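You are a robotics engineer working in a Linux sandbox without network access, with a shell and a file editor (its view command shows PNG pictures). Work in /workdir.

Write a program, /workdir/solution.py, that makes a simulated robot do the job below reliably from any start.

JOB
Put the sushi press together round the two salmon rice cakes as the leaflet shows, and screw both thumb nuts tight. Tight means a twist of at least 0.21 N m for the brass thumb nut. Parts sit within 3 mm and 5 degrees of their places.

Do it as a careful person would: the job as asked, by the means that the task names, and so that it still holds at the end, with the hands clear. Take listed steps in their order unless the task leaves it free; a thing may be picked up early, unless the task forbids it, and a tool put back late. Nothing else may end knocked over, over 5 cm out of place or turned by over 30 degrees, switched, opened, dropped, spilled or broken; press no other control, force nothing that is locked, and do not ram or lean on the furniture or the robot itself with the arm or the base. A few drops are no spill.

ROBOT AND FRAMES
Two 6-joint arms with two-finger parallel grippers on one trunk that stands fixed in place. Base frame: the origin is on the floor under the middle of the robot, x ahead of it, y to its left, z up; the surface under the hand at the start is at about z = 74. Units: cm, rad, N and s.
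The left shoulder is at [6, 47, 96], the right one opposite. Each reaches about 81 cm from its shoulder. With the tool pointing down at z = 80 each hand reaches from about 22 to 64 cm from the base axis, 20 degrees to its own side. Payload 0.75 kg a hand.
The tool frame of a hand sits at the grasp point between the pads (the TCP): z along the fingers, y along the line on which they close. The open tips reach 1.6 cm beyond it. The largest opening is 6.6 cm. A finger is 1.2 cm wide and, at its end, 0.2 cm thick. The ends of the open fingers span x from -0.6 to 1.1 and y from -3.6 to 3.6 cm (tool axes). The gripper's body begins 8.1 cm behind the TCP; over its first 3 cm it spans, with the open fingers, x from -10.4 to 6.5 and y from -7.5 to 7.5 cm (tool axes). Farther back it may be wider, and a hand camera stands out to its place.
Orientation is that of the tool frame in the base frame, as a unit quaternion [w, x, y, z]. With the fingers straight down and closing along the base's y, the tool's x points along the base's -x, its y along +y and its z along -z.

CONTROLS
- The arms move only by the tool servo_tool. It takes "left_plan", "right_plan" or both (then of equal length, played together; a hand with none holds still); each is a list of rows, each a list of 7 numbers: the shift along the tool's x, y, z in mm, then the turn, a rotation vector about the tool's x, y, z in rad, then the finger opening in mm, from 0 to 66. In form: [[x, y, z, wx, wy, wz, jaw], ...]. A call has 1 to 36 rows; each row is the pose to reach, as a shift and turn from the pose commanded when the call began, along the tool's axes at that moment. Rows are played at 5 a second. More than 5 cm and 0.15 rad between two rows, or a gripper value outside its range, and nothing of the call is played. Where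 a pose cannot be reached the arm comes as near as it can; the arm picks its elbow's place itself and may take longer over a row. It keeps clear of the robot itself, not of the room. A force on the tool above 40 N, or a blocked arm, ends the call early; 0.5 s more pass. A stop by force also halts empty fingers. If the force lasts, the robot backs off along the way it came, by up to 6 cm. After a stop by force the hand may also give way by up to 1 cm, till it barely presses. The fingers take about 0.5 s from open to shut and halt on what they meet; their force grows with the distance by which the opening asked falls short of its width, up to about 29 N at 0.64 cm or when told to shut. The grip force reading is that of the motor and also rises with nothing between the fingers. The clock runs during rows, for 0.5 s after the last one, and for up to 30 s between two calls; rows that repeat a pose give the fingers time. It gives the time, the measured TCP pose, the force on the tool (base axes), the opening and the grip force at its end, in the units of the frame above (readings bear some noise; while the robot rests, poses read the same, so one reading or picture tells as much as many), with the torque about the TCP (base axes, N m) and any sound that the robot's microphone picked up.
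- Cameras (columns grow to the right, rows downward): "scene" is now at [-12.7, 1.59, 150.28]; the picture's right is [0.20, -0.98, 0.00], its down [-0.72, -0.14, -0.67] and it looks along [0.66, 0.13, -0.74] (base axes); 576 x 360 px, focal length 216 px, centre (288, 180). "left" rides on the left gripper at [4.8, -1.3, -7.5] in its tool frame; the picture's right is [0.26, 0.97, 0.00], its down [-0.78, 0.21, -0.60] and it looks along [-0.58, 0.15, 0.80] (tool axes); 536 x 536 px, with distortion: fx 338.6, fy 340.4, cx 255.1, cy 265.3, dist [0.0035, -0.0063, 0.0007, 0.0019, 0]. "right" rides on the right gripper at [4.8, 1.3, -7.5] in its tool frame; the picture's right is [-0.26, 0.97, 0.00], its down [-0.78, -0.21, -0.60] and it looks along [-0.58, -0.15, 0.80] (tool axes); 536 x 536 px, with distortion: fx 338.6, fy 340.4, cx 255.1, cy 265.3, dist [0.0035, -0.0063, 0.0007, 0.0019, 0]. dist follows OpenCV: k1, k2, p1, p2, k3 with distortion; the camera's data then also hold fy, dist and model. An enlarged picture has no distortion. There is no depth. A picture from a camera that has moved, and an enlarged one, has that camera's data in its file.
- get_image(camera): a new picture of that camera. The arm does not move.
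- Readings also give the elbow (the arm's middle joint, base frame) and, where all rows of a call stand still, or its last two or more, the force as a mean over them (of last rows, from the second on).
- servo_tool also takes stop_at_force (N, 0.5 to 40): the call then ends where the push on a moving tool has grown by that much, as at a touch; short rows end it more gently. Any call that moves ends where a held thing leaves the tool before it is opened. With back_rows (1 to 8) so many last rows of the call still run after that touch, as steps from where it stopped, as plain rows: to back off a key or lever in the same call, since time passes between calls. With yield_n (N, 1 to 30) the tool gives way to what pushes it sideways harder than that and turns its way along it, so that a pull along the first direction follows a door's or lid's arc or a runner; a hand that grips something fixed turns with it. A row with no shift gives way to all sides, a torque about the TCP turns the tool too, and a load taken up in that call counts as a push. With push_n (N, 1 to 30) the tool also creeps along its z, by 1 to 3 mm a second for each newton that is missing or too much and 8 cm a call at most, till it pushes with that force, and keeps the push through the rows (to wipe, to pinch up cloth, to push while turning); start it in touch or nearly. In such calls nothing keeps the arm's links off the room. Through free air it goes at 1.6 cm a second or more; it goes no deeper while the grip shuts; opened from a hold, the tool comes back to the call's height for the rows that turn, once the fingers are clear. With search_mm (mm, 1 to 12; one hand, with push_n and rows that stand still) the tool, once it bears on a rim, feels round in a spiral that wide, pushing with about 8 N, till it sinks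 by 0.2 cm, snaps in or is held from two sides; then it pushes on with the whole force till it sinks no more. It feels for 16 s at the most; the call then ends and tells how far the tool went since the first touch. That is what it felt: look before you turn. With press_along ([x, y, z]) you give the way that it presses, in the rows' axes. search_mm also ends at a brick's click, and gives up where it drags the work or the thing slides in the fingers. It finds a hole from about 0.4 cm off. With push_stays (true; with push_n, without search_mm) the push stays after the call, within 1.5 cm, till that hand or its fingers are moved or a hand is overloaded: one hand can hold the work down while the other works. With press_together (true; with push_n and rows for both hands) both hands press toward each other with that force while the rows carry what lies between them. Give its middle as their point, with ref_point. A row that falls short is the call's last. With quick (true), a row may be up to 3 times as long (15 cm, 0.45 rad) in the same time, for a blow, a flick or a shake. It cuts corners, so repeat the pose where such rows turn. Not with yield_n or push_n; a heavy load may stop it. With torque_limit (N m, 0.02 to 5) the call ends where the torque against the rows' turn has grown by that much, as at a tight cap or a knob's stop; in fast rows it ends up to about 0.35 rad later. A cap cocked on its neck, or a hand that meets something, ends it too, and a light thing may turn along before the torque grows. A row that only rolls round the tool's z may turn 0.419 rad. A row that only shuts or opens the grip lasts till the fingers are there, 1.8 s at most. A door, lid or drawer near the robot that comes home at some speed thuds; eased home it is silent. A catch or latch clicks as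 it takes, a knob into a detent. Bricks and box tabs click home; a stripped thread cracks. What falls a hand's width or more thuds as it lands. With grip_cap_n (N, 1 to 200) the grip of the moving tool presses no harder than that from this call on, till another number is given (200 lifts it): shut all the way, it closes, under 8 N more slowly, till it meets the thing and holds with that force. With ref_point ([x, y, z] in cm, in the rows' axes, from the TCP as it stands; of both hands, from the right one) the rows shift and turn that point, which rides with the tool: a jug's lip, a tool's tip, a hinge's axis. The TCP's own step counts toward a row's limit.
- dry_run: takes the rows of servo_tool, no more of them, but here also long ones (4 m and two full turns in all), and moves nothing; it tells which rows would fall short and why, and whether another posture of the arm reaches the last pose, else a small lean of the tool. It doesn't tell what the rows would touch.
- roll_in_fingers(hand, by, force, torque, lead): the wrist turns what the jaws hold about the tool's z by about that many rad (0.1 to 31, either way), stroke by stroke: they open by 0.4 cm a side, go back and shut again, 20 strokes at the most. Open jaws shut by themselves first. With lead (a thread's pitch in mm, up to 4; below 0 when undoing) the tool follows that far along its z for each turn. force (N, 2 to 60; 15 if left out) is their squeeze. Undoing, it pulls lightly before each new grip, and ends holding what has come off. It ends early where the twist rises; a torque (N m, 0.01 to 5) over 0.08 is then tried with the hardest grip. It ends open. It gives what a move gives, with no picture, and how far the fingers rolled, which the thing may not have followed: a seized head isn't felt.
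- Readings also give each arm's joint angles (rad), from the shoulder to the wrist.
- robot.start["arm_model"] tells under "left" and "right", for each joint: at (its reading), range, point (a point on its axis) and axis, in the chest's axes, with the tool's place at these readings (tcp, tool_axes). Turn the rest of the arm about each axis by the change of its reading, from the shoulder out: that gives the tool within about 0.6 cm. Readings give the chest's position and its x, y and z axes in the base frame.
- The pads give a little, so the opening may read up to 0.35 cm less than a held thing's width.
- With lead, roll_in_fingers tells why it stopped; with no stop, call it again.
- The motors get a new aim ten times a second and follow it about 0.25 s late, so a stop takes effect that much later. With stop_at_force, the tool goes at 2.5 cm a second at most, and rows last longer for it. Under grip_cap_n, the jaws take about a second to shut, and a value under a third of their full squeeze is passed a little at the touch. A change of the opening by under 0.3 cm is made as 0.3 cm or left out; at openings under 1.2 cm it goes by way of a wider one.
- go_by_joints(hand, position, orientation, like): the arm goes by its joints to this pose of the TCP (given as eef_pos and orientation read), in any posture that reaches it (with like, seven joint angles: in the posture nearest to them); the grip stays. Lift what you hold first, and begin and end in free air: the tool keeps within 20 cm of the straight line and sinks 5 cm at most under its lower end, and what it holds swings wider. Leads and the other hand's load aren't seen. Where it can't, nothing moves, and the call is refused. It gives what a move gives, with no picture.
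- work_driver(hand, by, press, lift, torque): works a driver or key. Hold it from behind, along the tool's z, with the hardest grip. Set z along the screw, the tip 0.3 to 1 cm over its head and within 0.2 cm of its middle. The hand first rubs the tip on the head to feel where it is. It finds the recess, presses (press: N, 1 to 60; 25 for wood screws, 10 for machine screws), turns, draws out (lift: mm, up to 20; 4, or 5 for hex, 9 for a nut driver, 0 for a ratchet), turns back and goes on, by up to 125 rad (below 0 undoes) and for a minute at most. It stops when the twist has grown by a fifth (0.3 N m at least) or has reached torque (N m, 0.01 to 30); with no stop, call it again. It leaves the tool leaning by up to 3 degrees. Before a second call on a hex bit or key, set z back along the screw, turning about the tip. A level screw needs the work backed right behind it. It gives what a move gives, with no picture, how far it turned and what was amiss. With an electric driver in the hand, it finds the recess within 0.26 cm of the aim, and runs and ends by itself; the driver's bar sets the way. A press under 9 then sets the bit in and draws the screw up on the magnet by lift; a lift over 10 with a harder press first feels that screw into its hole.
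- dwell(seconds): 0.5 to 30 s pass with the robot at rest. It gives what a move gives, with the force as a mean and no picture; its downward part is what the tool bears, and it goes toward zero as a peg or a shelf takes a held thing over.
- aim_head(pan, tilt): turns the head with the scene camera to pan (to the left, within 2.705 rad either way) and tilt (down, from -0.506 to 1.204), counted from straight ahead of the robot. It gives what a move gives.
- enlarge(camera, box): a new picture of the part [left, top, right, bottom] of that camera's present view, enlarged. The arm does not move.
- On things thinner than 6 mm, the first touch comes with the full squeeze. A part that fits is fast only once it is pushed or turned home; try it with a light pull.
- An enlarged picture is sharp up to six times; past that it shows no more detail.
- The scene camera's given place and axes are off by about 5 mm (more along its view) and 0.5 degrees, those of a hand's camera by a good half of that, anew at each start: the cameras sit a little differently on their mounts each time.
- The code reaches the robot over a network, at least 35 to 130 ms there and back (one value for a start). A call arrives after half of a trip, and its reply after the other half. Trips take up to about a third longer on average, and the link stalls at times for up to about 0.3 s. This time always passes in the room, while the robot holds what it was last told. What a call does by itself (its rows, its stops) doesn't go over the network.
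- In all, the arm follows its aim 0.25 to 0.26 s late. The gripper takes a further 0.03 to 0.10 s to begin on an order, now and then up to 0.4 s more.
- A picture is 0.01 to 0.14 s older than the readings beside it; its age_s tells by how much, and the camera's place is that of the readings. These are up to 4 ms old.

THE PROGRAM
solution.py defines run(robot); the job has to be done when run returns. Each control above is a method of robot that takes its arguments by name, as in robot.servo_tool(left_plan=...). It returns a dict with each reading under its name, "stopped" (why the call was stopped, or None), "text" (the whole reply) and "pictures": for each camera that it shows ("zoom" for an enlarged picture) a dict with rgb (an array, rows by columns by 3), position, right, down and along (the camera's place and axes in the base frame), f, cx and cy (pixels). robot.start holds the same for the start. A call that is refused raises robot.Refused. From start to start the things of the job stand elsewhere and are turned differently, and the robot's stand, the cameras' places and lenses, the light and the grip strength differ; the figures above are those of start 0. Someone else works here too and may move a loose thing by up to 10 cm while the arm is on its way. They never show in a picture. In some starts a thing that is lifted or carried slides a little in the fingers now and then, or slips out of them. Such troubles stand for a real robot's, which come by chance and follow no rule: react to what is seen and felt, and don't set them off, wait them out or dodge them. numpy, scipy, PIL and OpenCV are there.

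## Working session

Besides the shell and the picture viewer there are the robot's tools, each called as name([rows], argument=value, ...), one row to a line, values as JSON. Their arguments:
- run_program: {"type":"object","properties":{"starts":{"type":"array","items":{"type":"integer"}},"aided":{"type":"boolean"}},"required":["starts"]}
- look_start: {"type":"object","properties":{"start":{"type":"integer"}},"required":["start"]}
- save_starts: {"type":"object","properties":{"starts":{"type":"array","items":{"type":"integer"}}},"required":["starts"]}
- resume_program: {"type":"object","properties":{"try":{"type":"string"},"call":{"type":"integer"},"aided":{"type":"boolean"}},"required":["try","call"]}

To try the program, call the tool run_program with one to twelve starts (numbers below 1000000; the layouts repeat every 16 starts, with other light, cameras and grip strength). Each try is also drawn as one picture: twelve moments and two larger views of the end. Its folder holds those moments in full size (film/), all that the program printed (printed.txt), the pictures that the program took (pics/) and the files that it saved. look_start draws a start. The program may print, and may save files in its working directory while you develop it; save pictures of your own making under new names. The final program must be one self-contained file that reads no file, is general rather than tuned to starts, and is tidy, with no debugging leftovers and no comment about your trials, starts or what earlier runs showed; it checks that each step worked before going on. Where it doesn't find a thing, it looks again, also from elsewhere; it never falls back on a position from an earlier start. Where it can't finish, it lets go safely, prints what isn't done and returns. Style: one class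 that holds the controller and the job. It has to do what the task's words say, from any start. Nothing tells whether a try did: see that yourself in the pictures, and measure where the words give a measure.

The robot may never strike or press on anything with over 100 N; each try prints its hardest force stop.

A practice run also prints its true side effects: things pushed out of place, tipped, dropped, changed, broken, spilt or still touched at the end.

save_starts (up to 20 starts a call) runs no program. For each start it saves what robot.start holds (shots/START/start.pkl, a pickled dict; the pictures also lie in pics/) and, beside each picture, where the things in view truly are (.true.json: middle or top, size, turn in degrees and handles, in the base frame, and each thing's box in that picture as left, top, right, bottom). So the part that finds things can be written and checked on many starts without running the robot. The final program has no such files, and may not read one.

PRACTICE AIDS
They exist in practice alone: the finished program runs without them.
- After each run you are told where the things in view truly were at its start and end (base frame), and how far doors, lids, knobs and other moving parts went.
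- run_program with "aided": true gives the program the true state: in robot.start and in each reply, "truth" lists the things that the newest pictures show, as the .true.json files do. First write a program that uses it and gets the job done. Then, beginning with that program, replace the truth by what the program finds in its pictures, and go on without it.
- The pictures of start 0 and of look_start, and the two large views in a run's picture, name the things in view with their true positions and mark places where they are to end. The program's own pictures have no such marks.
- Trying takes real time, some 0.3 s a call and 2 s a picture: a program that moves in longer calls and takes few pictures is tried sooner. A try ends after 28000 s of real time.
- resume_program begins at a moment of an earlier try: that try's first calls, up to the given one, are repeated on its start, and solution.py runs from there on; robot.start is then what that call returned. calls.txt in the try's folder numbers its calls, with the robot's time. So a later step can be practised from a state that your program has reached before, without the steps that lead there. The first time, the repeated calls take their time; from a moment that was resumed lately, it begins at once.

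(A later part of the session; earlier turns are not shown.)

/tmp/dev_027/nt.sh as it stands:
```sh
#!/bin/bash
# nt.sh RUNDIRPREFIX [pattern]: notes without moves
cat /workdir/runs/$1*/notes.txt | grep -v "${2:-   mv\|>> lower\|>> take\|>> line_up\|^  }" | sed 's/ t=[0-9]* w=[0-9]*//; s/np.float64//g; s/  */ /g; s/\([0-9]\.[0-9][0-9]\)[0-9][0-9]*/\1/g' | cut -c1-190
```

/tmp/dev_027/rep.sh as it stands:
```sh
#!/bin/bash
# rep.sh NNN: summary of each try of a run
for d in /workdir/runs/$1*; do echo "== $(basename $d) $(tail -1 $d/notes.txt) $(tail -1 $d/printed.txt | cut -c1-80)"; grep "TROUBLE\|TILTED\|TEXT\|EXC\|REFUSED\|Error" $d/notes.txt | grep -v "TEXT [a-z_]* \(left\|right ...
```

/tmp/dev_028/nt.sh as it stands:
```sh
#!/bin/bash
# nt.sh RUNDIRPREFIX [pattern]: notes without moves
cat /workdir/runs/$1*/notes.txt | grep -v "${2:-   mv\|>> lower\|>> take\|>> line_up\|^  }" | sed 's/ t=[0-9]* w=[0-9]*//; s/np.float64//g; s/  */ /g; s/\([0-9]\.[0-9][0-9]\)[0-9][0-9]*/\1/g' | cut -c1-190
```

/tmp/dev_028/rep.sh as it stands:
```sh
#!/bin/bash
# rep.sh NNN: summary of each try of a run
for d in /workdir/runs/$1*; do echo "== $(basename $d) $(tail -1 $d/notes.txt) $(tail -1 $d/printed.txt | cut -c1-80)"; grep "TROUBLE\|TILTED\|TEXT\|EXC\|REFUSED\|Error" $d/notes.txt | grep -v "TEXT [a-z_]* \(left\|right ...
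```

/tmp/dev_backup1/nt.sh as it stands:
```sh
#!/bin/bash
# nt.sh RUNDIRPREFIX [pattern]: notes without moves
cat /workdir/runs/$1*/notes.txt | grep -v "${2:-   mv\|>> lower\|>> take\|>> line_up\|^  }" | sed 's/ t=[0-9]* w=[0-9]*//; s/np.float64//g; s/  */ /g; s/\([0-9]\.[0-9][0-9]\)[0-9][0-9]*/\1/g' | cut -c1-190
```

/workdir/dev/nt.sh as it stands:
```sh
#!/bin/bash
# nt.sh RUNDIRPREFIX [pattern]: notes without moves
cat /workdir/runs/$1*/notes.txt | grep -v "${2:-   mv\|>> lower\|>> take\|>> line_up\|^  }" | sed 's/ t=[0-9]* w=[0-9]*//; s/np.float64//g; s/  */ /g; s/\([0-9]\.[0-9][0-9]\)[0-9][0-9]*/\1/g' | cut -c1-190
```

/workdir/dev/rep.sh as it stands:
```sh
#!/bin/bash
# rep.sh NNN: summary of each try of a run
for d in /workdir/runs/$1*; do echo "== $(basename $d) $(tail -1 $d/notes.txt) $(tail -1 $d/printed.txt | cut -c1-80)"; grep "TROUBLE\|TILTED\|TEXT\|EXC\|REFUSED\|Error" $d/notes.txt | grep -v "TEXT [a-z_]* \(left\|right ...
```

run_program(starts=[0,1,2,3,4,8,10,11,12,13,14,15], aided=true)

```text
start 0: the program ran to its end; ended at 1576 s after 1102 calls; force stops 0; side effects: none; picture: runs/028_start0/film.png
truly, at the start (base frame, cm): sushi press base middle [56.8, 3.0, 80.3], turned -90.0 degrees; long slotted board middle [41.0, 29.4, 76.4], turned -117.0 degrees; salmon rice cake middle [42.7, -20.0, 76.4], turned -61.0 degrees; pressing block middle [55.6, -15.0, 75.8], turned -94.0 degrees; long slotted board middle [51.6, 31.5, 76.4], turned -92.0 degrees; salmon rice cake middle [46.1, -27.3, 76.4], turned -68.0 degrees; pressing block middle [55.6, -26.6, 75.8], turned -86.0 degrees; short slotted board middle [66.2, 41.6, 76.1], turned 10.0 degrees; short slotted board middle [60.9, 33.8, 76.1], turned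 13.0 degrees; short slotted board middle [60.8, 28.1, 76.1], turned -3.0 degrees; clamp bar middle [42.5, 5.4, 74.8], turned -104.0 degrees; brass thumb nut middle [62.1, -17.7, 74.8], turned 89.0 degrees; brass thumb nut middle [64.9, -24.7, 74.8], turned 55.0 degrees; blue oblong platter middle [44.4, -23.7, 74.4], turned -65.0 degrees
truly, at the end (base frame, cm): sushi press base middle [32.3, -0.8, 80.3], turned -92.0 degrees; long slotted board middle [35.5, -0.9, 78.2], turned 89.0 degrees; pressing block middle [32.3, 2.3, 81.4], turned -91.0 degrees; long slotted board middle [29.1, -0.7, 78.2], turned -91.0 degrees; pressing block middle [32.2, -4.1, 81.4], turned -2.0 degrees; short slotted board middle [32.2, -7.2, 78.5], turned -2.0 degrees; short slotted board middle [32.3, -0.8, 78.5], turned -2.0 degrees; short slotted board middle [32.5, 5.5, 78.5], turned -2.0 degrees; clamp bar middle [32.2, -0.9, 84.0], turned -92.0 degrees; brass thumb nut middle [32.6, 10.4, 85.7], turned 157.0 degrees; brass thumb nut middle [32.0, -12.0, 85.7], turned 109.0 degrees; blue oblong platter middle [44.4, -23.7, 74.4], turned -65.0 degrees
Trouble: stopped in row 7 (left hand): the held thing left the tool; the commanded pose is now the measured one.
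The press is together, and both nuts are tight.

start 1: the program ran to its end; ended at 1652 s after 1119 calls; force stops 0; side effects: none; picture: runs/028_start1/film.png
truly, at the start (base frame, cm): sushi press base middle [58.4, 5.4, 80.3], turned -86.0 degrees; long slotted board middle [35.8, 29.8, 76.4], turned -53.0 degrees; salmon rice cake middle [41.2, -14.0, 76.4], turned -84.0 degrees; pressing block middle [54.6, -14.6, 75.8], turned -97.0 degrees; long slotted board middle [46.6, 31.5, 76.4], turned -73.0 degrees; salmon rice cake middle [41.5, -22.0, 76.4], turned -91.0 degrees; pressing block middle [55.5, -25.1, 75.8], turned -72.0 degrees; short slotted board middle [57.9, 40.9, 76.1], turned -25.0 degrees; short slotted board middle [58.2, 33.6, 76.1], turned 4.0 degrees; short slotted board middle [57.2, 29.3, 76.1], turned 3.0 degrees; clamp bar middle [42.1, 4.7, 74.8], turned -68.0 degrees; brass thumb nut middle [65.8, -16.2, 74.8], turned 96.0 degrees; brass thumb nut middle [70.0, -26.0, 74.8], turned 69.0 degrees; blue oblong platter middle [41.3, -18.0, 74.4], turned -88.0 degrees
truly, at the end (base frame, cm): sushi press base middle [34.0, 6.1, 80.3], turned -79.0 degrees; long slotted board middle [30.9, 5.5, 78.2], turned -79.0 degrees; pressing block middle [33.3, 9.3, 81.4], turned -79.0 degrees; long slotted board middle [37.1, 6.7, 78.2], turned -79.0 degrees; pressing block middle [34.6, 2.9, 81.4], turned 11.0 degrees; short slotted board middle [34.0, 6.1, 78.5], turned 11.0 degrees; short slotted board middle [32.8, 12.4, 78.5], turned 11.0 degrees; short slotted board middle [35.2, -0.2, 78.5], turned 11.0 degrees; clamp bar middle [34.0, 6.2, 84.0], turned -79.0 degrees; brass thumb nut middle [32.0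, 17.1, 85.7], turned 162.0 degrees; brass thumb nut middle [36.1, -4.9, 85.7], turned 174.0 degrees
Trouble: the bar is not where it was.
Trouble: stopped in row 6 (right hand): the held thing left the tool; the commanded pose is now the measured one.
The press is together, and both nuts are tight.

start 2: the program ran to its end; ended at 1515 s after 1081 calls; force stops 0; side effects: none; picture: runs/028_start2/film.png
truly, at the start (base frame, cm): sushi press base middle [57.9, 5.5, 80.3], turned -77.0 degrees; long slotted board middle [44.5, 28.2, 76.4], turned -88.0 degrees; salmon rice cake middle [42.2, -16.6, 76.4], turned -104.0 degrees; pressing block middle [54.9, -13.8, 75.8], turned -94.0 degrees; long slotted board middle [49.3, 33.2, 76.4], turned -88.0 degrees; salmon rice cake middle [39.8, -24.2, 76.4], turned -111.0 degrees; pressing block middle [55.9, -24.4, 75.8], turned -93.0 degrees; short slotted board middle [64.6, 41.6, 76.1], turned -5.0 degrees; short slotted board middle [63.9, 36.4, 76.1], turned 2.0 degrees; short slotted board middle [65.6, 23.0, 76.1], turned -2.0 degrees; clamp bar middle [42.4, 3.4, 74.8], turned -99.0 degrees; brass thumb nut middle [62.9, -16.2, 74.8], turned 104.0 degrees; brass thumb nut middle [62.6, -27.5, 74.8], turned 107.0 degrees; blue oblong platter middle [41.0, -20.4, 74.4], turned -108.0 degrees
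truly, at the end (base frame, cm): sushi press base middle [32.3, 4.6, 80.3], turned -91.0 degrees; long slotted board middle [29.1, 4.7, 78.2], turned -91.0 degrees; pressing block middle [32.4, 7.8, 81.4], turned -92.0 degrees; long slotted board middle [35.5, 4.5, 78.2], turned -92.0 degrees; pressing block middle [32.2, 1.4, 81.4], turned -1.0 degrees; short slotted board middle [32.3, 4.6, 78.5], turned -2.0 degrees; short slotted board middle [32.5, 11.0, 78.5], turned -2.0 degrees; short slotted board middle [32.2, -1.8, 78.5], turned -2.0 degrees; clamp bar middle [32.2, 4.6, 84.0], turned -91.0 degrees; brass thumb nut middle [32.6, 15.8, 85.7], turned 169.0 degrees; brass thumb nut middle [32.1, -6.6, 85.7], turned 96.0 degrees; blue oblong platter middle [41.0, -20.4, 74.4], turned -108.0 degrees
The press is together, and both nuts are tight.

start 3: the program ran to its end; ended at 1626 s after 1076 calls; force stops 0; side effects: none; picture: runs/028_start3/film.png
truly, at the start (base frame, cm): sushi press base middle [57.3, 5.0, 80.3], turned -90.0 degrees; long slotted board middle [39.6, 26.5, 76.4], turned -83.0 degrees; salmon rice cake middle [38.2, -19.2, 76.4], turned -57.0 degrees; pressing block middle [55.0, -15.8, 75.8], turned -74.0 degrees; long slotted board middle [48.7, 34.0, 76.4], turned -108.0 degrees; salmon rice cake middle [42.1, -26.2, 76.4], turned -64.0 degrees; pressing block middle [54.6, -28.2, 75.8], turned -68.0 degrees; short slotted board middle [64.4, 42.3, 76.1], turned 20.0 degrees; short slotted board middle [67.4, 31.2, 76.1], turned 6.0 degrees; short slotted board middle [54.1, 21.4, 76.1], turned 5.0 degrees; clamp bar middle [43.6, 2.1, 74.8], turned -71.0 degrees; brass thumb nut middle [62.9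, -17.9, 74.8], turned 113.0 degrees; brass thumb nut middle [64.4, -23.2, 74.8], turned 85.0 degrees; blue oblong platter middle [40.1, -22.7, 74.4], turned -61.0 degrees
truly, at the end (base frame, cm): sushi press base middle [32.2, 1.7, 80.3], turned -90.0 degrees; long slotted board middle [29.0, 1.7, 78.2], turned -90.0 degrees; pressing block middle [32.1, 4.9, 81.4], turned 0.0 degrees; long slotted board middle [35.4, 1.7, 78.2], turned 90.0 degrees; pressing block middle [32.1, -1.6, 81.4], turned 0.0 degrees; short slotted board middle [32.2, 8.0, 78.5], turned 0.0 degrees; short slotted board middle [32.2, -4.7, 78.5], turned 0.0 degrees; short slotted board middle [32.2, 1.6, 78.5], turned 0.0 degrees; clamp bar middle [32.2, 1.6, 84.0], turned -90.0 degrees; brass thumb nut middle [32.2, 12.9, 85.7], turned 124.0 degrees; brass thumb nut middle [32.3, -9.5, 85.7], turned 51.0 degrees; blue oblong platter middle [40.1, -22.7, 74.4], turned -61.0 degrees
Trouble: the left hand has no clear way.
Trouble: the left hand has no clear way.
Trouble: the left hand has no clear way.
Trouble: the left hand has no clear way.
The press is together, and both nuts are tight.

start 4: the program ran to its end; ended at 1578 s after 1094 calls; force stops 0; side effects: none; picture: runs/028_start4/film.png
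truly, at the start (base frame, cm): sushi press base middle [56.0, 5.7, 80.3], turned -74.0 degrees; long slotted board middle [43.8, 34.4, 76.4], turned -78.0 degrees; salmon rice cake middle [46.5, -18.9, 76.4], turned -82.0 degrees; pressing block middle [55.9, -14.7, 75.8], turned -104.0 degrees; long slotted board middle [50.6, 31.2, 76.4], turned -86.0 degrees; salmon rice cake middle [47.1, -26.9, 76.4], turned -89.0 degrees; pressing block middle [57.9, -27.0, 75.8], turned -115.0 degrees; short slotted board middle [61.7, 38.1, 76.1], turned -15.0 degrees; short slotted board middle [65.1, 31.9, 76.1], turned 19.0 degrees; short slotted board middle [61.3, 24.6, 76.1], turned 14.0 degrees; clamp bar middle [40.2, 8.6, 74.8], turned -81.0 degrees; brass thumb nut middle [64.4, -13.8, 74.8], turned 68.0 degrees; brass thumb nut middle [64.6, -22.3, 74.8], turned 76.0 degrees; blue oblong platter middle [46.8, -22.9, 74.4], turned -86.0 degrees; leaflet middle [78.5, -4.5, 87.3], turned -90.0 degrees
truly, at the end (base frame, cm): sushi press base middle [32.1, 0.9, 80.3], turned -91.0 degrees; long slotted board middle [28.9, 1.0, 78.2], turned -91.0 degrees; pressing block middle [32.1, 4.1, 81.4], turned -91.0 degrees; long slotted board middle [35.3, 0.8, 78.2], turned -91.0 degrees; pressing block middle [32.0, -2.3, 81.4], turned -91.0 degrees; short slotted board middle [32.1, 0.9, 78.5], turned -1.0 degrees; short slotted board middle [32.0, -5.5, 78.5], turned -1.0 degrees; short slotted board middle [32.2, 7.3, 78.5], turned -1.0 degrees; clamp bar middle [32.1, 0.9, 84.0], turned -91.0 degrees; brass thumb nut middle [31.9, -10.3, 85.7], turned 96.0 degrees; brass thumb nut middle [32.3, 12.1, 85.7], turned 78.0 degrees; blue oblong platter middle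 [46.8, -22.9, 74.4], turned -86.0 degrees
Trouble: the bar is not where it was.
The press is together, and both nuts are tight.

start 8: the program ran to its end; ended at 1406 s after 1034 calls; force stops 0; side effects: none; picture: runs/028_start8/film.png
truly, at the start (base frame, cm): sushi press base middle [56.8, 5.6, 80.3], turned -101.0 degrees; long slotted board middle [41.9, 31.6, 76.4], turned -58.0 degrees; salmon rice cake middle [35.0, -7.0, 76.4], turned -93.0 degrees; pressing block middle [46.0, -18.2, 75.8], turned -89.0 degrees; long slotted board middle [50.9, 33.8, 76.4], turned -83.0 degrees; salmon rice cake middle [34.0, -14.9, 76.4], turned -100.0 degrees; pressing block middle [54.1, -16.0, 75.8], turned -116.0 degrees; short slotted board middle [64.2, 38.3, 76.1], turned -10.0 degrees; short slotted board middle [65.4, 30.8, 76.1], turned -6.0 degrees; short slotted board middle [59.6, 25.8, 76.1], turned 3.0 degrees; clamp bar middle [43.2, 3.8, 74.8], turned -88.0 degrees; brass thumb nut middle [63.0, -16.9, 74.8], turned 90.0 degrees; brass thumb nut middle [71.7, -22.9, 74.8], turned 53.0 degrees; blue oblong platter middle [34.5, -11.0, 74.4], turned -97.0 degrees
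truly, at the end (base frame, cm): sushi press base middle [46.6, 1.9, 80.3], turned -79.0 degrees; long slotted board middle [43.5, 1.2, 78.2], turned -79.0 degrees; pressing block middle [45.9, 5.0, 81.4], turned 12.0 degrees; long slotted board middle [49.7, 2.5, 78.2], turned -79.0 degrees; pressing block middle [47.3, -1.3, 81.4], turned -79.0 degrees; short slotted board middle [47.8, -4.5, 78.5], turned -169.0 degrees; short slotted board middle [46.6, 1.8, 78.5], turned 11.0 degrees; short slotted board middle [45.3, 8.1, 78.5], turned 11.0 degrees; clamp bar middle [46.5, 1.9, 84.0], turned -79.0 degrees; brass thumb nut middle [48.7, -20.1, 75.4], turned -151.0 degrees; brass thumb nut middle [44.4, 12.8, 85.7], turned 28.0 degrees
Trouble: the block is not where it was.
Trouble: stopped in row 15 (right hand): the held thing left the tool; the commanded pose is now the measured one.
Trouble: the nut is not where it was.
Trouble: no way to move a part on.
Trouble: no way to move a part on.
Trouble: no way to move a part on.
Not done: fitting a nut

start 10: the program ran to its end; ended at 1701 s after 1194 calls; force stops 0; side effects: none; picture: runs/028_start10/film.png
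truly, at the start (base frame, cm): sushi press base middle [57.2, 4.4, 80.3], turned -94.0 degrees; long slotted board middle [43.6, 36.6, 76.4], turned -99.0 degrees; salmon rice cake middle [37.1, -17.1, 76.4], turned -68.0 degrees; pressing block middle [51.5, -16.6, 75.8], turned -66.0 degrees; long slotted board middle [49.9, 35.0, 76.4], turned -92.0 degrees; salmon rice cake middle [39.5, -24.7, 76.4], turned -75.0 degrees; pressing block middle [57.9, -26.4, 75.8], turned -70.0 degrees; short slotted board middle [63.4, 37.2, 76.1], turned -6.0 degrees; short slotted board middle [61.4, 22.5, 76.1], turned 16.0 degrees; short slotted board middle [58.8, 31.0, 76.1], turned -6.0 degrees; clamp bar middle [40.2, 7.4, 74.8], turned -66.0 degrees; brass thumb nut middle [64.5, -15.8, 74.8], turned 89.0 degrees; brass thumb nut middle [71.3, -21.2, 74.8], turned 73.0 degrees; blue oblong platter middle [38.3, -20.9, 74.4], turned -72.0 degrees
truly, at the end (base frame, cm): sushi press base middle [31.1, 3.7, 80.3], turned -90.0 degrees; long slotted board middle [34.3, 3.7, 78.2], turned -90.0 degrees; salmon rice cake middle [31.1, 6.9, 78.0], turned -90.0 degrees; pressing block middle [31.1, 0.4, 81.4], turned 0.0 degrees; long slotted board middle [27.9, 3.7, 78.2], turned -90.0 degrees; pressing block middle [31.0, 6.8, 81.4], turned 0.0 degrees; short slotted board middle [31.1, 10.1, 78.5], turned 0.0 degrees; short slotted board middle [31.1, -2.7, 78.5], turned 0.0 degrees; short slotted board middle [31.1, 3.7, 78.5], turned 0.0 degrees; clamp bar middle [31.0, 3.8, 84.0], turned -90.0 degrees; brass thumb nut middle [31.1, 14.9, 85.7], turned 158.0 degrees; brass thumb nut middle [31.1, -7.5, 85.7], turned 101.0 degrees; blue oblong platter middle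 [38.3, -20.9, 74.4], turned -72.0 degrees
Trouble: the bar is not where it was.
Trouble: stopped in row 12 (right hand): the held thing left the tool; the commanded pose is now the measured one.
The press is together, and both nuts are tight.

start 11: the program ran to its end; ended at 1565 s after 1105 calls; force stops 0; side effects: none; picture: runs/028_start11/film.png
truly, at the start (base frame, cm): sushi press base middle [57.3, 4.3, 80.3], turned -85.0 degrees; long slotted board middle [43.6, 31.8, 76.4], turned -73.0 degrees; salmon rice cake middle [44.7, -20.9, 76.4], turned -108.0 degrees; pressing block middle [54.3, -16.7, 75.8], turned -99.0 degrees; long slotted board middle [52.0, 34.5, 76.4], turned -93.0 degrees; salmon rice cake middle [41.7, -28.3, 76.4], turned -115.0 degrees; pressing block middle [55.5, -28.3, 75.8], turned -109.0 degrees; short slotted board middle [61.4, 43.2, 76.1], turned 5.0 degrees; short slotted board middle [60.6, 33.8, 76.1], turned -28.0 degrees; short slotted board middle [61.0, 26.7, 76.1], turned 14.0 degrees; clamp bar middle [44.0, 8.6, 74.8], turned -103.0 degrees; brass thumb nut middle [64.4, -17.0, 74.8], turned 86.0 degrees; brass thumb nut middle [71.4, -26.0, 74.8], turned 91.0 degrees; blue oblong platter middle [43.2, -24.6, 74.4], turned -112.0 degrees
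truly, at the end (base frame, cm): sushi press base middle [32.3, 1.4, 80.3], turned -90.0 degrees; long slotted board middle [29.0, 1.4, 78.2], turned -90.0 degrees; pressing block middle [32.2, 4.5, 81.4], turned -91.0 degrees; long slotted board middle [35.5, 1.3, 78.2], turned -90.0 degrees; pressing block middle [32.2, -1.9, 81.4], turned -90.0 degrees; short slotted board middle [32.3, 1.4, 78.5], turned 0.0 degrees; short slotted board middle [32.3, 7.8, 78.5], turned 0.0 degrees; short slotted board middle [32.2, -5.1, 78.5], turned 0.0 degrees; clamp bar middle [32.2, 1.3, 84.0], turned -90.0 degrees; brass thumb nut middle [32.3, 12.6, 85.7], turned 107.0 degrees; brass thumb nut middle [32.2, -9.8, 85.7], turned 107.0 degrees; blue oblong platter middle [43.2, -24.6, 74.4], turned -112.0 degrees
The press is together, and both nuts are tight.

start 12: the program ran to its end; ended at 1515 s after 1084 calls; force stops 0; side effects: none; picture: runs/028_start12/film.png
truly, at the start (base frame, cm): sushi press base middle [55.1, 7.8, 80.3], turned -101.0 degrees; long slotted board middle [44.8, 37.5, 76.4], turned -82.0 degrees; salmon rice cake middle [39.1, -15.6, 76.4], turned -102.0 degrees; pressing block middle [53.1, -12.8, 75.8], turned -94.0 degrees; long slotted board middle [52.1, 36.7, 76.4], turned -89.0 degrees; salmon rice cake middle [36.9, -23.3, 76.4], turned -109.0 degrees; pressing block middle [56.7, -24.1, 75.8], turned -82.0 degrees; short slotted board middle [61.7, 40.7, 76.1], turned 16.0 degrees; short slotted board middle [66.3, 33.9, 76.1], turned 15.0 degrees; short slotted board middle [60.8, 27.4, 76.1], turned 10.0 degrees; clamp bar middle [40.5, 5.3, 74.8], turned -99.0 degrees; brass thumb nut middle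 [66.6, -15.0, 74.8], turned 64.0 degrees; brass thumb nut middle [65.3, -27.3, 74.8], turned 79.0 degrees; blue oblong platter middle [38.0, -19.5, 74.4], turned -106.0 degrees
truly, at the end (base frame, cm): sushi press base middle [32.8, 5.0, 80.3], turned -79.0 degrees; long slotted board middle [29.6, 4.3, 78.2], turned -79.0 degrees; pressing block middle [32.1, 8.0, 81.4], turned -79.0 degrees; long slotted board middle [35.9, 5.6, 78.2], turned -79.0 degrees; pressing block middle [33.4, 1.8, 81.4], turned -79.0 degrees; short slotted board middle [32.8, 4.9, 78.5], turned 11.0 degrees; short slotted board middle [34.0, -1.3, 78.5], turned 11.0 degrees; short slotted board middle [31.5, 11.2, 78.5], turned 11.0 degrees; clamp bar middle [32.7, 4.9, 84.0], turned -79.0 degrees; brass thumb nut middle [35.0, -6.0, 85.7], turned 126.0 degrees; brass thumb nut middle [30.6, 16.0, 85.7], turned 117.0 degrees; blue oblong platter middle [38.0, -19.5, 74.4], turned -106.0 degrees
The press is together, and both nuts are tight.

start 13: the program ran to its end; ended at 1605 s after 1154 calls; force stops 0; side effects: none; picture: runs/028_start13/film.png
truly, at the start (base frame, cm): sushi press base middle [58.1, 6.5, 80.3], turned -104.0 degrees; long slotted board middle [33.9, 25.6, 76.4], turned -94.0 degrees; salmon rice cake middle [40.5, -19.4, 76.4], turned -89.0 degrees; pressing block middle [53.0, -16.8, 75.8], turned -82.0 degrees; long slotted board middle [48.0, 32.0, 76.4], turned -65.0 degrees; salmon rice cake middle [40.1, -27.4, 76.4], turned -96.0 degrees; pressing block middle [54.7, -27.5, 75.8], turned -61.0 degrees; short slotted board middle [53.1, 42.9, 76.1], turned -1.0 degrees; short slotted board middle [62.7, 33.8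, 76.1], turned 21.0 degrees; short slotted board middle [62.9, 27.9, 76.1], turned 9.0 degrees; clamp bar middle [39.8, 6.4, 74.8], turned -92.0 degrees; brass thumb nut middle [64.3, -14.2, 74.8], turned 120.0 degrees; brass thumb nut middle [62.8, -24.8, 74.8], turned 67.0 degrees; blue oblong platter middle [40.3, -23.4, 74.4], turned -93.0 degrees
truly, at the end (base frame, cm): sushi press base middle [30.6, 1.1, 80.3], turned -92.0 degrees; long slotted board middle [33.8, 1.0, 78.2], turned -92.0 degrees; pressing block middle [30.7, 4.2, 81.4], turned -92.0 degrees; long slotted board middle [27.4, 1.2, 78.2], turned -92.0 degrees; pressing block middle [30.4, -2.1, 81.4], turned -2.0 degrees; short slotted board middle [30.6, 1.1, 78.5], turned -2.0 degrees; short slotted board middle [30.8, 7.5, 78.5], turned -2.0 degrees; short slotted board middle [30.3, -5.3, 78.5], turned -2.0 degrees; clamp bar middle [30.5, 1.1, 84.0], turned -92.0 degrees; brass thumb nut middle [30.2, -10.1, 85.7], turned -179.0 degrees; brass thumb nut middle [31.0, 12.3, 85.7], turned 132.0 degrees; blue oblong platter middle [40.3, -23.4, 74.4], turned -93.0 degrees
Trouble: the bar is not where it was.
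Trouble: stopped in row 5 (left hand): the held thing left the tool; the commanded pose is now the measured one.
The press is together, and both nuts are tight.

start 14: the program ran to its end; ended at 1549 s after 1109 calls; force stops 0; side effects: none; picture: runs/028_start14/film.png
truly, at the start (base frame, cm): sushi press base middle [57.4, 5.4, 80.3], turned -101.0 degrees; long slotted board middle [31.2, 23.6, 76.4], turned -122.0 degrees; salmon rice cake middle [43.3, -21.0, 76.4], turned -68.0 degrees; pressing block middle [55.0, -17.1, 75.8], turned -89.0 degrees; long slotted board middle [48.5, 30.0, 76.4], turned -76.0 degrees; salmon rice cake middle [45.8, -28.6, 76.4], turned -75.0 degrees; pressing block middle [56.6, -24.7, 75.8], turned -86.0 degrees; short slotted board middle [51.5, 42.9, 76.1], turned -13.0 degrees; short slotted board middle [58.2, 30.8, 76.1], turned 6.0 degrees; short slotted board middle [59.6, 23.0, 76.1], turned 10.0 degrees; clamp bar middle [39.1, 1.2, 74.8], turned -105.0 degrees; brass thumb nut middle [63.3, -17.8, 74.8], turned 122.0 degrees; brass thumb nut middle [64.0, -25.6, 74.8], turned 103.0 degrees; blue oblong platter middle [44.5, -24.8, 74.4], turned -72.0 degrees
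truly, at the end (base frame, cm): sushi press base middle [31.7, -0.2, 80.3], turned -92.0 degrees; long slotted board middle [34.9, -0.3, 78.2], turned -92.0 degrees; pressing block middle [31.8, 3.0, 81.4], turned -92.0 degrees; long slotted board middle [28.5, -0.1, 78.2], turned -92.0 degrees; pressing block middle [31.6, -3.4, 81.4], turned -92.0 degrees; short slotted board middle [31.7, -0.2, 78.5], turned -2.0 degrees; short slotted board middle [31.8, 6.2, 78.5], turned -2.0 degrees; short slotted board middle [31.4, -6.6, 78.5], turned -2.0 degrees; clamp bar middle [31.6, -0.2, 84.0], turned -92.0 degrees; brass thumb nut middle [31.4, -11.4, 85.7], turned 179.0 degrees; brass thumb nut middle [32.0, 11.0, 85.7], turned -159.0 degrees; blue oblong platter middle [44.5, -24.8, 74.4], turned -72.0 degrees
Trouble: the block is not where it was.
The press is together, and both nuts are tight.

start 15: the program ran to its end; ended at 1658 s after 1109 calls; force stops 0; side effects: none; picture: runs/028_start15/film.png
truly, at the start (base frame, cm): sushi press base middle [58.2, 4.7, 80.3], turned -103.0 degrees; long slotted board middle [32.0, 27.6, 76.4], turned -61.0 degrees; salmon rice cake middle [45.6, -19.9, 76.4], turned -86.0 degrees; pressing block middle [55.3, -15.4, 75.8], turned -83.0 degrees; long slotted board middle [48.2, 31.3, 76.4], turned -113.0 degrees; salmon rice cake middle [45.6, -27.9, 76.4], turned -93.0 degrees; pressing block middle [54.3, -24.5, 75.8], turned -90.0 degrees; short slotted board middle [60.8, 39.0, 76.1], turned -2.0 degrees; short slotted board middle [67.0, 23.7, 76.1], turned 1.0 degrees; short slotted board middle [59.2, 28.6, 76.1], turned 1.0 degrees; clamp bar middle [43.0, 0.2, 74.8],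 turned -100.0 degrees; brass thumb nut middle [62.5, -13.6, 74.8], turned 119.0 degrees; brass thumb nut middle [62.4, -21.7, 74.8], turned 81.0 degrees; blue oblong platter middle [45.6, -23.9, 74.4], turned -90.0 degrees
truly, at the end (base frame, cm): sushi press base middle [32.4, 0.2, 80.3], turned -92.0 degrees; long slotted board middle [29.2, 0.3, 78.2], turned -92.0 degrees; pressing block middle [32.6, 3.5, 81.4], turned -1.0 degrees; long slotted board middle [35.6, 0.1, 78.2], turned 88.0 degrees; pressing block middle [32.3, -3.0, 81.4], turned -1.0 degrees; short slotted board middle [32.4, 0.2, 78.5], turned -2.0 degrees; short slotted board middle [32.2, -6.2, 78.5], turned -2.0 degrees; short slotted board middle [32.6, 6.6, 78.5], turned -1.0 degrees; clamp bar middle [32.3, 0.2, 84.0], turned -92.0 degrees; brass thumb nut middle [32.1, -11.0, 85.7], turned 135.0 degrees; brass thumb nut middle [32.7, 11.4, 85.7], turned 46.0 degrees; blue oblong platter middle [45.6, -23.9, 74.4], turned -90.0 degrees
Trouble: the cake is not where it was.
Trouble: the left hand has no clear way.
Trouble: the left hand has no clear way.
Trouble: the left hand has no clear way.
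Trouble: the left hand has no clear way.
The press is together, and both nuts are tight.
```

```bash
cd /workdir/dev; ./rep.sh 028 200; ls ../runs/028_start8; cat ../runs/028_start8/printed.txt | tail
```

```text
== 028_start0 [1102 t=1576 w=861] end The press is together, and both nuts are tight.
[1] TEXT go_by_joints 
[582] TILTED clamp bar [47.5, 57.9, 74.8] 4.0 180
[582] TEXT servo_tool left joints allow a turn about the tool's z of: [2.793, -3.142] | stopped in row 7 (left hand): the held thing left the tool; the commanded pose is now the measured one
[582] TROUBLE stopped in row 7 (left hand): the held thing left the tool; the commanded pose is now the measured one ['fill', 'fit_part', 'travel', 'move', 'follow', 'send']
== 028_start1 [1119 t=1652 w=868] end The press is together, and both nuts are tight.
[1] TEXT go_by_joints 
[15] TROUBLE the bar is not where it was ['put_down', 'take', 'approach']
[905] TEXT servo_tool right joints allow a turn about the tool's z of: [3.142, -2.793] | stopped in row 6 (right hand): the held thing left the tool; the commanded pose is now the measured one
[905] TROUBLE stopped in row 6 (right hand): the held thing left the tool; the commanded pose is now the measured one ['fill', 'fit_part', 'travel', 'move', 'follow', 'send']
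== 028_start10 [1194 t=1701 w=921] end The press is together, and both nuts are tight.
[1] TEXT go_by_joints 
[15] TROUBLE the bar is not where it was ['put_down', 'take', 'approach']
[910] TILTED brass thumb nut [61.7, -20.6, 74.8] -21.0 180
[910] TEXT servo_tool right joints allow a turn about the tool's z of: [4.014, -1.92] | stopped in row 12 (right hand): the held thing left the tool; the commanded pose is now the measured one
[910] TROUBLE stopped in row 12 (right hand): the held thing left the tool; the commanded pose is now the measured one ['fill', 'put_down', 'set_down', 'travel', 'move', 'follow', 'send']
[939] TILTED brass thumb nut [51.0, -27.2, 79.4] 30.0 90
== 028_start11 [1105 t=1565 w=850] end The press is together, and both nuts are tight.
[1] TEXT go_by_joints 
== 028_start12 [1084 t=1514 w=837] end The press is together, and both nuts are tight.
[1] TEXT go_by_joints 
== 028_start13 [1154 t=1605 w=882] end The press is together, and both nuts are tight.
[1] TEXT go_by_joints 
[607] TROUBLE the bar is not where it was ['fill', 'fit_part', 'take', 'approach']
[735] TEXT servo_tool left joints allow a turn about the tool's z of: [2.443, -3.491] | stopped in row 5 (left hand): the held thing left the tool; the commanded pose is now the measured one
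[735] TROUBLE stopped in row 5 (left hand): the held thing left the tool; the commanded pose is now the measured one ['fill', 'fit_part', 'travel', 'move', 'follow', 'send']
== 028_start14 [1109 t=1549 w=841] end The press is together, and both nuts are tight.
[1] TEXT go_by_joints 
[499] TROUBLE the block is not where it was ['fill', 'fit_part', 'take', 'approach']
== 028_start15 [1109 t=1657 w=892] end The press is together, and both nuts are tight.
[1] TEXT go_by_joints 
[241] TROUBLE the cake is not where it was ['fill', 'fit_part', 'take', 'approach']
[853] TROUBLE the left hand has no clear way ['take_stock', 'park', 'travel']
[856] TROUBLE the left hand has no clear way ['park', 'travel']
[859] TROUBLE the left hand has no clear way ['park', 'travel']
[862] TROUBLE the left hand has no clear way ['park', 'travel']
== 028_start2 [1081 t=1515 w=837] end The press is together, and both nuts are tight.
[1] TEXT go_by_joints 
== 028_start3 [1076 t=1625 w=858] end The press is together, and both nuts are tight.
[1] TEXT go_by_joints 
[847] TROUBLE the left hand has no clear way ['take_stock', 'park', 'travel']
[850] TROUBLE the left hand has no clear way ['park', 'travel']
[853] TROUBLE the left hand has no clear way ['park', 'travel']
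[856] TROUBLE the left hand has no clear way ['park', 'travel']
== 028_start4 [1094 t=1578 w=849] end The press is together, and both nuts are tight.
[1] TEXT go_by_joints 
[15] TROUBLE the bar is not where it was ['put_down', 'take', 'approach']
== 028_start8 [1034 t=1406 w=774] end Not done: fitting a nut
[1] TEXT go_by_joints 
[531] TROUBLE the block is not where it was ['fill', 'fit_part', 'take', 'approach']
[712] TILTED brass thumb nut [62.3, -11.4, 74.8] 27.0 180
[712] TEXT servo_tool right joints allow a turn about the tool's z of: [3.316, -2.793] | heard: thud | stopped in row 15 (right hand): the held thing left the tool; the commanded pose is now the measu
[712] TROUBLE stopped in row 15 (right hand): the held thing left the tool; the commanded pose is now the measured one ['fill', 'put_down', 'set_down', 'travel', 'move', 'follow', 'send']
[975] TILTED brass thumb nut [49.9, -19.2, 80.9] -145.0 89
[1003] TROUBLE the nut is not where it was ['fill', 'put_down', 'take', 'approach']
[1018] TROUBLE no way to move a part on ['fill', 'put_down']
[1024] TROUBLE no way to move a part on ['fill', 'put_down']
[1030] TROUBLE no way to move a part on ['fill', 'put_down']
calls.txt
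film
film.png
notes.txt
ov
pics
printed.txt
snap
solution.py
start.pkl
steps.pkl
Trouble: the block is not where it was.
Trouble: stopped in row 15 (right hand): the held thing left the tool; the commanded pose is now the measured one.
Trouble: the nut is not where it was.
Trouble: no way to move a part on.
Trouble: no way to move a part on.
Trouble: no way to move a part on.
Not done: fitting a nut
```

View /workdir/runs/028_start8/film.png

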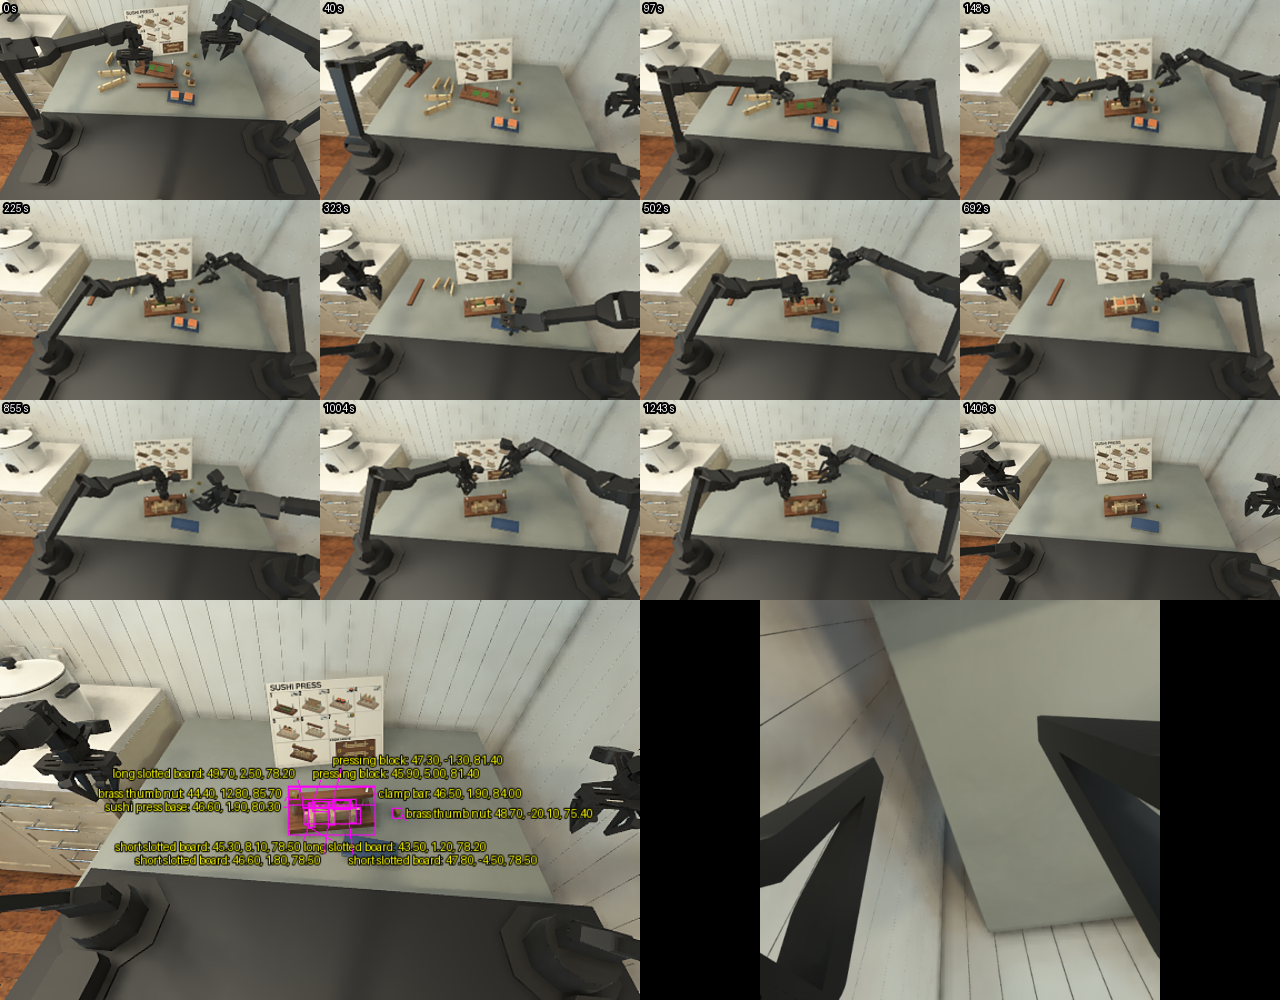

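```bash
cd /workdir/dev; ./nt.sh 028_start8 | awk -F'[][ ]' '$2>=690 && $2<=730 || $2>=955' | cut -c1-220 | head -80
```

```text
[691] look l hand [ 0.01 -0. -0.02] [0. 0.1 0.1] part [-0.03 0.04 0.03] [-0.1 -0. -0.1] 0.98 367 obs [0.01 0. 0.01] [-0. 0. -0.1] 
[691] seated [-0.03 0.04 0.03 -0.05 -0.05 -0.09] 0.98
[699] scan 15 ca0.00 ca0.00 []
[699] way nut None
[699] relay ('right', (2.02), array([32., 8., 74.]))
[699] >> put_down 
[701] look r hand [-0.09 -0.05 -0.25] [0. 0.5 0.2] 
[703] look r hand [-0.02 -0.02 -0.05] [ 0.1 0.1 -0. ] 
[707] grip right 2.72
[708] grip right 2.72
[710] look r hand [ 0. 0.01 -0.1 ] [-0. 0.2 0. ] part [0.03 0.02 0.06] [-0.3 0.4 -0. ] 1.0 15 obs [0.03 0.01 0. ] [-0. 0. -0.7] 
[712] TILTED brass thumb nut [62.3, -11.4, 74.8] 27.0 180
[712] TEXT servo_tool right joints allow a turn about the tool's z of: [3.31, -2.79] | heard: thud | stopped in row 15 (right hand): the held thing left the tool; the commanded pose is now t
[712] TROUBLE stopped in row 15 (right hand): the held thing left the tool; the commanded pose is now the measured one ['fill', 'put_down', 'set_down', 'travel', 'move', 'follow', 'send']
[712] >> free_hand left
[713] >> free_hand right
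[714] grip right 0.0
[722] scan 14 ca0.00 ca0.00 []
[722] >> search nut True
[724] look r hand [-0. -0.04 -0. ] [ 0.2 -0.9 0.2] 
[727] search nut 0.89 [ 61.62 -11.28 75.6 ] 180.0 [('nut', [(0.78, 180), (0.75, 0), (0.73, 90), (0.72, 90)]), ('nut', []), ('nut', [(0.89, 180), (0.5, 0), (0.45, 90), (0.38, 90)]), ('nut', [
[727] way nut None
[727] relay ('right', (4.71), array([32., 8., 74.]))
[727] >> put_down 
[729] look r hand [-0. -0. 0.08] [-0.6 0.3 -0.4] le0.3
[962] scan 15 ca0.00 ca0.00 lo0.00 nu0.82 []
[962] way nut None
[962] relay ('right', (17.51), array([ 48.4 , -20.69, 75.46]))
[962] >> put_down 
[964] look r hand [-0.13 0.15 -0.24] [-0.3 0.2 0. ] le0.5
[966] look r hand [-0.05 0.03 -0.01] [-0. -0. 0.] le0.6
[970] grip right 2.7
[971] grip right 2.7
[973] look r hand [ 0.03 0.11 -0.11] [ 0. 0.1 -0. ] part [0.04 0.07 0.04] [ 0.1 -0. -0. ] 0.96 24 obs [0.03 0.01 0. ] [-0. 0. -0.1] 
[975] TILTED brass thumb nut [49.9, -19.2, 80.9] -145.0 89
[978] look r hand [-0.12 -0.12 -0.1 ] [ 0.2 -0.4 0.4] part [-0.04 0.04 -0.13] [1.3 0.7 0.2] 1.0 31 obs [-0.04 -0.01 -0. ] [ 0. 0. -0.1] 
[997] scan 15 ca0.00 ca0.00 []
[997] way nut None
[997] relay ('right', (8.78), array([ 52., -20., 74.]))
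[997] >> put_down 
[999] look r hand [ 0.03 -0.21 0.24] [-0. -0.2 -0.5] nu0.6
[1000] look r hand [-0. -0. -0.02] [-0. -0. -0.] part [0.03 0.04 0. ] [-0. -0. -0.5] 0.7 23 nu0.7
[1002] look r hand [0.02 0.01 0.03] [-0. -0. 0.] nu0.4
[1003] look r hand [-0. 0.01 -0. ] [ 0. -0. 0.] part [ 0.31 -0.59 0. ] [-0. -0. -0.7] 0.52 29 nu0.5
[1003] TROUBLE the nut is not where it was ['fill', 'put_down', 'take', 'approach']
[1003] >> free_hand left
[1004] >> free_hand right
[1013] scan 14 ca0.00 ca0.00 []
[1013] >> search nut True
[1015] look r hand [ 0.05 -0.14 0.07] [ 0. -0.2 0.2] 
[1018] search nut 0.86 [ 48.38 -20.66 75.46] 90.0 [('nut', [(0.88, 90), (0.85, 90), (0.78, 90), (0.62, 90)]), ('nut', []), ('nut', [(0.86, 90), (0.83, 90), (0.63, 90), (0.58, 0)]), ('nut', [
[1018] way nut None
[1018] relay None
[1018] >> put_down 
[1018] TROUBLE no way to move a part on ['fill', 'put_down']
[1018] >> free_hand left
[1019] >> free_hand right
[1024] scan 15 ca0.00 ca0.00 []
[1024] way nut None
[1024] relay None
[1024] >> put_down 
[1024] TROUBLE no way to move a part on ['fill', 'put_down']
[1024] >> free_hand left
[1025] >> free_hand right
[1030] scan 15 ca0.00 ca0.00 []
[1030] way nut None
[1030] relay None
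[1030] >> put_down 
[1030] TROUBLE no way to move a part on ['fill', 'put_down']
[1030] >> free_hand left
[1031] >> free_hand right
[1032] >> free_hand left
[1033] >> free_hand right
[1034] end
```

```bash
cd /workdir/dev; ./nt.sh 028_start10 | awk -F'[][ ]' '$2>=890 && $2<=1010' | grep -v "look r hand\|look l hand" | cut -c1-220 | head -60; echo; ./nt.sh 028_start0 | awk -F'[][ ]' '$2>=570 && $2<=660' | grep -v "look r hand\|look l hand" | cut -c1-220 | head -40
```

```text
[897] scan 15 ca0.00 ca0.00 lo0.00 []
[897] way nut None
[897] relay ('right', (5.64), array([ 56., -28., 74.]))
[897] >> put_down 
[905] grip right 2.83
[906] grip right 2.83
[910] TILTED brass thumb nut [61.7, -20.6, 74.8] -21.0 180
[910] TEXT servo_tool right joints allow a turn about the tool's z of: [4.01, -1.92] | stopped in row 12 (right hand): the held thing left the tool; the commanded pose is now the measured on
[910] TROUBLE stopped in row 12 (right hand): the held thing left the tool; the commanded pose is now the measured one ['fill', 'put_down', 'set_down', 'travel', 'move', 'follow', 'send']
[910] >> free_hand left
[911] >> free_hand right
[912] grip right 0.0
[920] scan 14 ca0.00 ca0.00 lo0.00 []
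[920] >> search nut True
[925] search nut 0.94 [ 62.54 -21.66 75.6 ] 180.0 [('nut', [(0.82, 90), (0.79, 0), (0.79, 180), (0.78, 90)]), ('nut', []), ('nut', [(0.95, 180), (0.69, 0), (0.46, 90), (0.45, 90)]), ('nut', 
[925] way nut None
[925] relay ('right', (17.88), array([ 51.6 , -27.31, 75.46]))
[925] >> put_down 
[934] grip right 2.88
[935] grip right 2.88
[939] TILTED brass thumb nut [51.0, -27.2, 79.4] 30.0 90
[963] scan 15 ca0.00 ca0.00 lo0.00 []
[963] way nut None
[963] relay ('right', (3.56), array([ 56., -28., 74.]))
[963] >> put_down 
[971] grip right 2.69
[972] grip right 2.69
[998] scan 15 ca0.00 ca0.00 lo0.00 []
[998] way nut ('right', (0.11), 0.0)
[998] >> fit_part nut
[1009] grip right 2.69
[1010] grip right 2.69

[577] grip left 2.92
[578] grip left 2.92
[582] TILTED clamp bar [47.5, 57.9, 74.8] 4.0 180
[582] TEXT servo_tool left joints allow a turn about the tool's z of: [2.79, -3.14] | stopped in row 7 (left hand): the held thing left the tool; the commanded pose is now the measured one
[582] TROUBLE stopped in row 7 (left hand): the held thing left the tool; the commanded pose is now the measured one ['fill', 'fit_part', 'travel', 'move', 'follow', 'send']
[582] >> free_hand right
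[583] >> free_hand left
[584] grip left 0.0
[592] scan 14 ca0.00 ca0.00 []
[592] >> search bar True
[597] search bar 0.91 [47.22 59.62 74. ] 0.0 [('bar', [(0.94, 0), (0.94, 0), (0.78, 90), (0.77, 90)]), ('bar', []), ('bar', [(0.91, 0), (0.83, 0), (0.34, 0), (0.32, 0)]), ('bar', [])]
[597] way bar ('left', (0.11), (0.04))
[597] >> fit_part bar
[607] grip left 2.92
[608] grip left 2.92
[629] sink 2.95 left -0.09 off 0.15 [0.]
[640] sink 0.0 left 0.02 off 0.12 [0.]
[649] seated [-0.06 -0.02 0.02 -0.12 -0.37 -0.11] 0.95
[657] scan 15 ca0.00 ca0.00 lo0.00 []
[657] way nut None
[657] relay ('right', (3.64), array([44., 4., 74.]))
[657] >> put_down 
```

```bash
cd /workdir/dev; ./nt.sh 028_start3 "   mv" | awk -F'[][ ]' '$2>=835 && $2<=875' | cut -c1-200 | head -50; echo; ./nt.sh 028_start15 | awk -F'[][ ]' '$2>=230 && $2<=262' | cut -c1-220; cat t_acc.py | head -40
```

```text
[835] turn -0.31 2.69 0.05
[836] turn -0.57 2.69 -0.01
[837] turn -0.84 2.69 0.02
[838] turn -1.10 2.69 0.05
[839] turn -1.37 2.69 0.02
[840] turn -1.63 2.69 -0.01
[841] turn -1.91 2.69 -0.02
[842] turn -2.17 2.69 0.06
[843] turn -2.42 2.69 -0.01
[844] turn -2.67 2.69 0.14
[845] turn -2.83 2.69 0.34
[847] TROUBLE the left hand has no clear way ['take_stock', 'park', 'travel']
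[847] >> free_hand left
[850] TROUBLE the left hand has no clear way ['park', 'travel']
[850] >> free_hand left
[853] TROUBLE the left hand has no clear way ['park', 'travel']
[853] >> free_hand left
[856] TROUBLE the left hand has no clear way ['park', 'travel']
[859] >> free_hand right
[868] scan 15 ca0.00 lo0.00 ca0.00 []
[868] way nut None
[868] relay ('right', (1.33), array([ 56., -28., 74.]))
[868] >> put_down 
[868] >> take 
[870] look r hand [-0.11 -0.08 -0.34] [-0.3 0.2 0.2] le0.3
[872] look r hand [ 0.1 -0.01 -0.13] [-0. -0.1 -0.2] le0.2
[875] >> lower right 

[236] scan 15 []
[236] way cake ('right', (2.34), (0.19))
[236] >> fit_part cake
[238] look r hand [0. 0.03 0.09] [-0.1 0.1 -0.1] 
[240] look r hand [ 0.02 -0.01 -0.06] [ 0. 0.1 -0. ] ca0.0
[241] look r hand [ 0.03 0.02 -0.01] [-0. 0. -0.] part [ 0.65 -5.29 0. ] [ 0. -0. 4.7] 1.0 71 
[241] TROUBLE the cake is not where it was ['fill', 'fit_part', 'take', 'approach']
[241] >> free_hand left
[242] >> free_hand right
[251] scan 14 []
[251] >> search cake True
[253] look r hand [ 0.07 -0.03 -0.07] [ 0.3 -0.4 -0.1] pl0.6
[256] search cake 0.21 [ 44.4 -24.79 77.96] 121.31 [('cake', [(0.71, 0), (0.69, 0), (0.69, 0), (0.69, 0)]), ('cake', [(0.0, 0)]), ('cake', [(0.95, 62), (0.95, 91), (0.89, 117), (0.85, 108)])
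[258] look l hand [-0.03 0.09 -0.1 ] [ 0. -0. -0.] pl0.6
[261] search cake 0.54 [ 46.24 -24.75 74.8 ] 0.0 [('cake', [(0.54, 0), (0.54, 0), (0.54, 0), (0.32, 0)]), ('cake', [(0.0, 0)]), ('cake', [(0.53, 0), (0.34, 150), (0.24, 38), (0.14, 178)])]
[261] way cake ('right', (2.47), (0.19))
[261] >> fit_part cake
"""replays looks with a part and compares part-vs-base with the truth:  t_acc.py RUN first last [step]"""
import sys,glob,pickle
from devjob import *
NAMES={'base':'sushi press base','long board':'long slotted board','short board':'short slotted board','cake':'salmon rice cake','block':'pressing block','bar':'clamp bar','nut':'brass thumb nut'}
def rel(j,part):
    tb=[t for t in j.truth if t['name']==NAMES['base']]
    if not tb: return None
    tb=tb[0]; d=middle_of(part)-middle_of(j.base)
    c=[(np.array(t['centre'])-tb['centre'],t) for t in j.truth if t['name']==NAMES[part.name]]
    if not c: return None
    v,t=min(c,key=lambda x:length(x[0]-d))
    dy=wrap(yaw_of(j.base.T)-np.radians(tb['yaw']),np.pi)
    if abs(dy)>0.02: v=turn(Z*dy)@v
    return np.r_[d-v, np.degrees(wrap(yaw_of(part.T)-yaw_of(j.base.T)-np.radians(t['yaw']-tb['yaw']),part.model.symmetry)) if part.model.symmetry else 0, np.degrees(np.arccos(min(1,part.T[2,2])))-t['tilt']]
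if __name__=='__main__':
    r=glob.glob(f'/workdir/runs/{sys.argv[1]}*')[0].split('/')[-1]
    out={}; sup={}
    for n in sorted(int(f.split('/')[-1][:-4]) for f in glob.glob(f'/workdir/runs/{r}/snap/*.pkl')):
        if not int(sys.argv[2])<=n<=int(sys.argv[3]): continue
        b=pickle.load(open(f'/workdir/runs/{r}/snap/{n}.pkl','rb'))[0]; st,name,a,k=loads(b)
        if name!='look' or not k.get('helpers'): continue
        j=replay(r,n,True); part=j.part
        e=rel(j,part)
        if e is not None:
            out.setdefault(part.name,[]).append(np.r_[e,part.support])
            for t in j.riders():
                if t.seen>25: sup.setdefault(t.name,[]).append(t.support)
            if len(sys.argv)>4: print(n,part.name,e,round(part.support,2),part.seen)
    for k,v in out.items(): v=np.array(v); print(k,len(v),'mean',v.mean(0),'sd',v.std(0),'max',abs(v).max(0)[:5],'minsup',v[:,5].min().round(2))
    print({k:np.percentile(v,[0,10,50]).round(2).tolist() for k,v in sup.items()})
```

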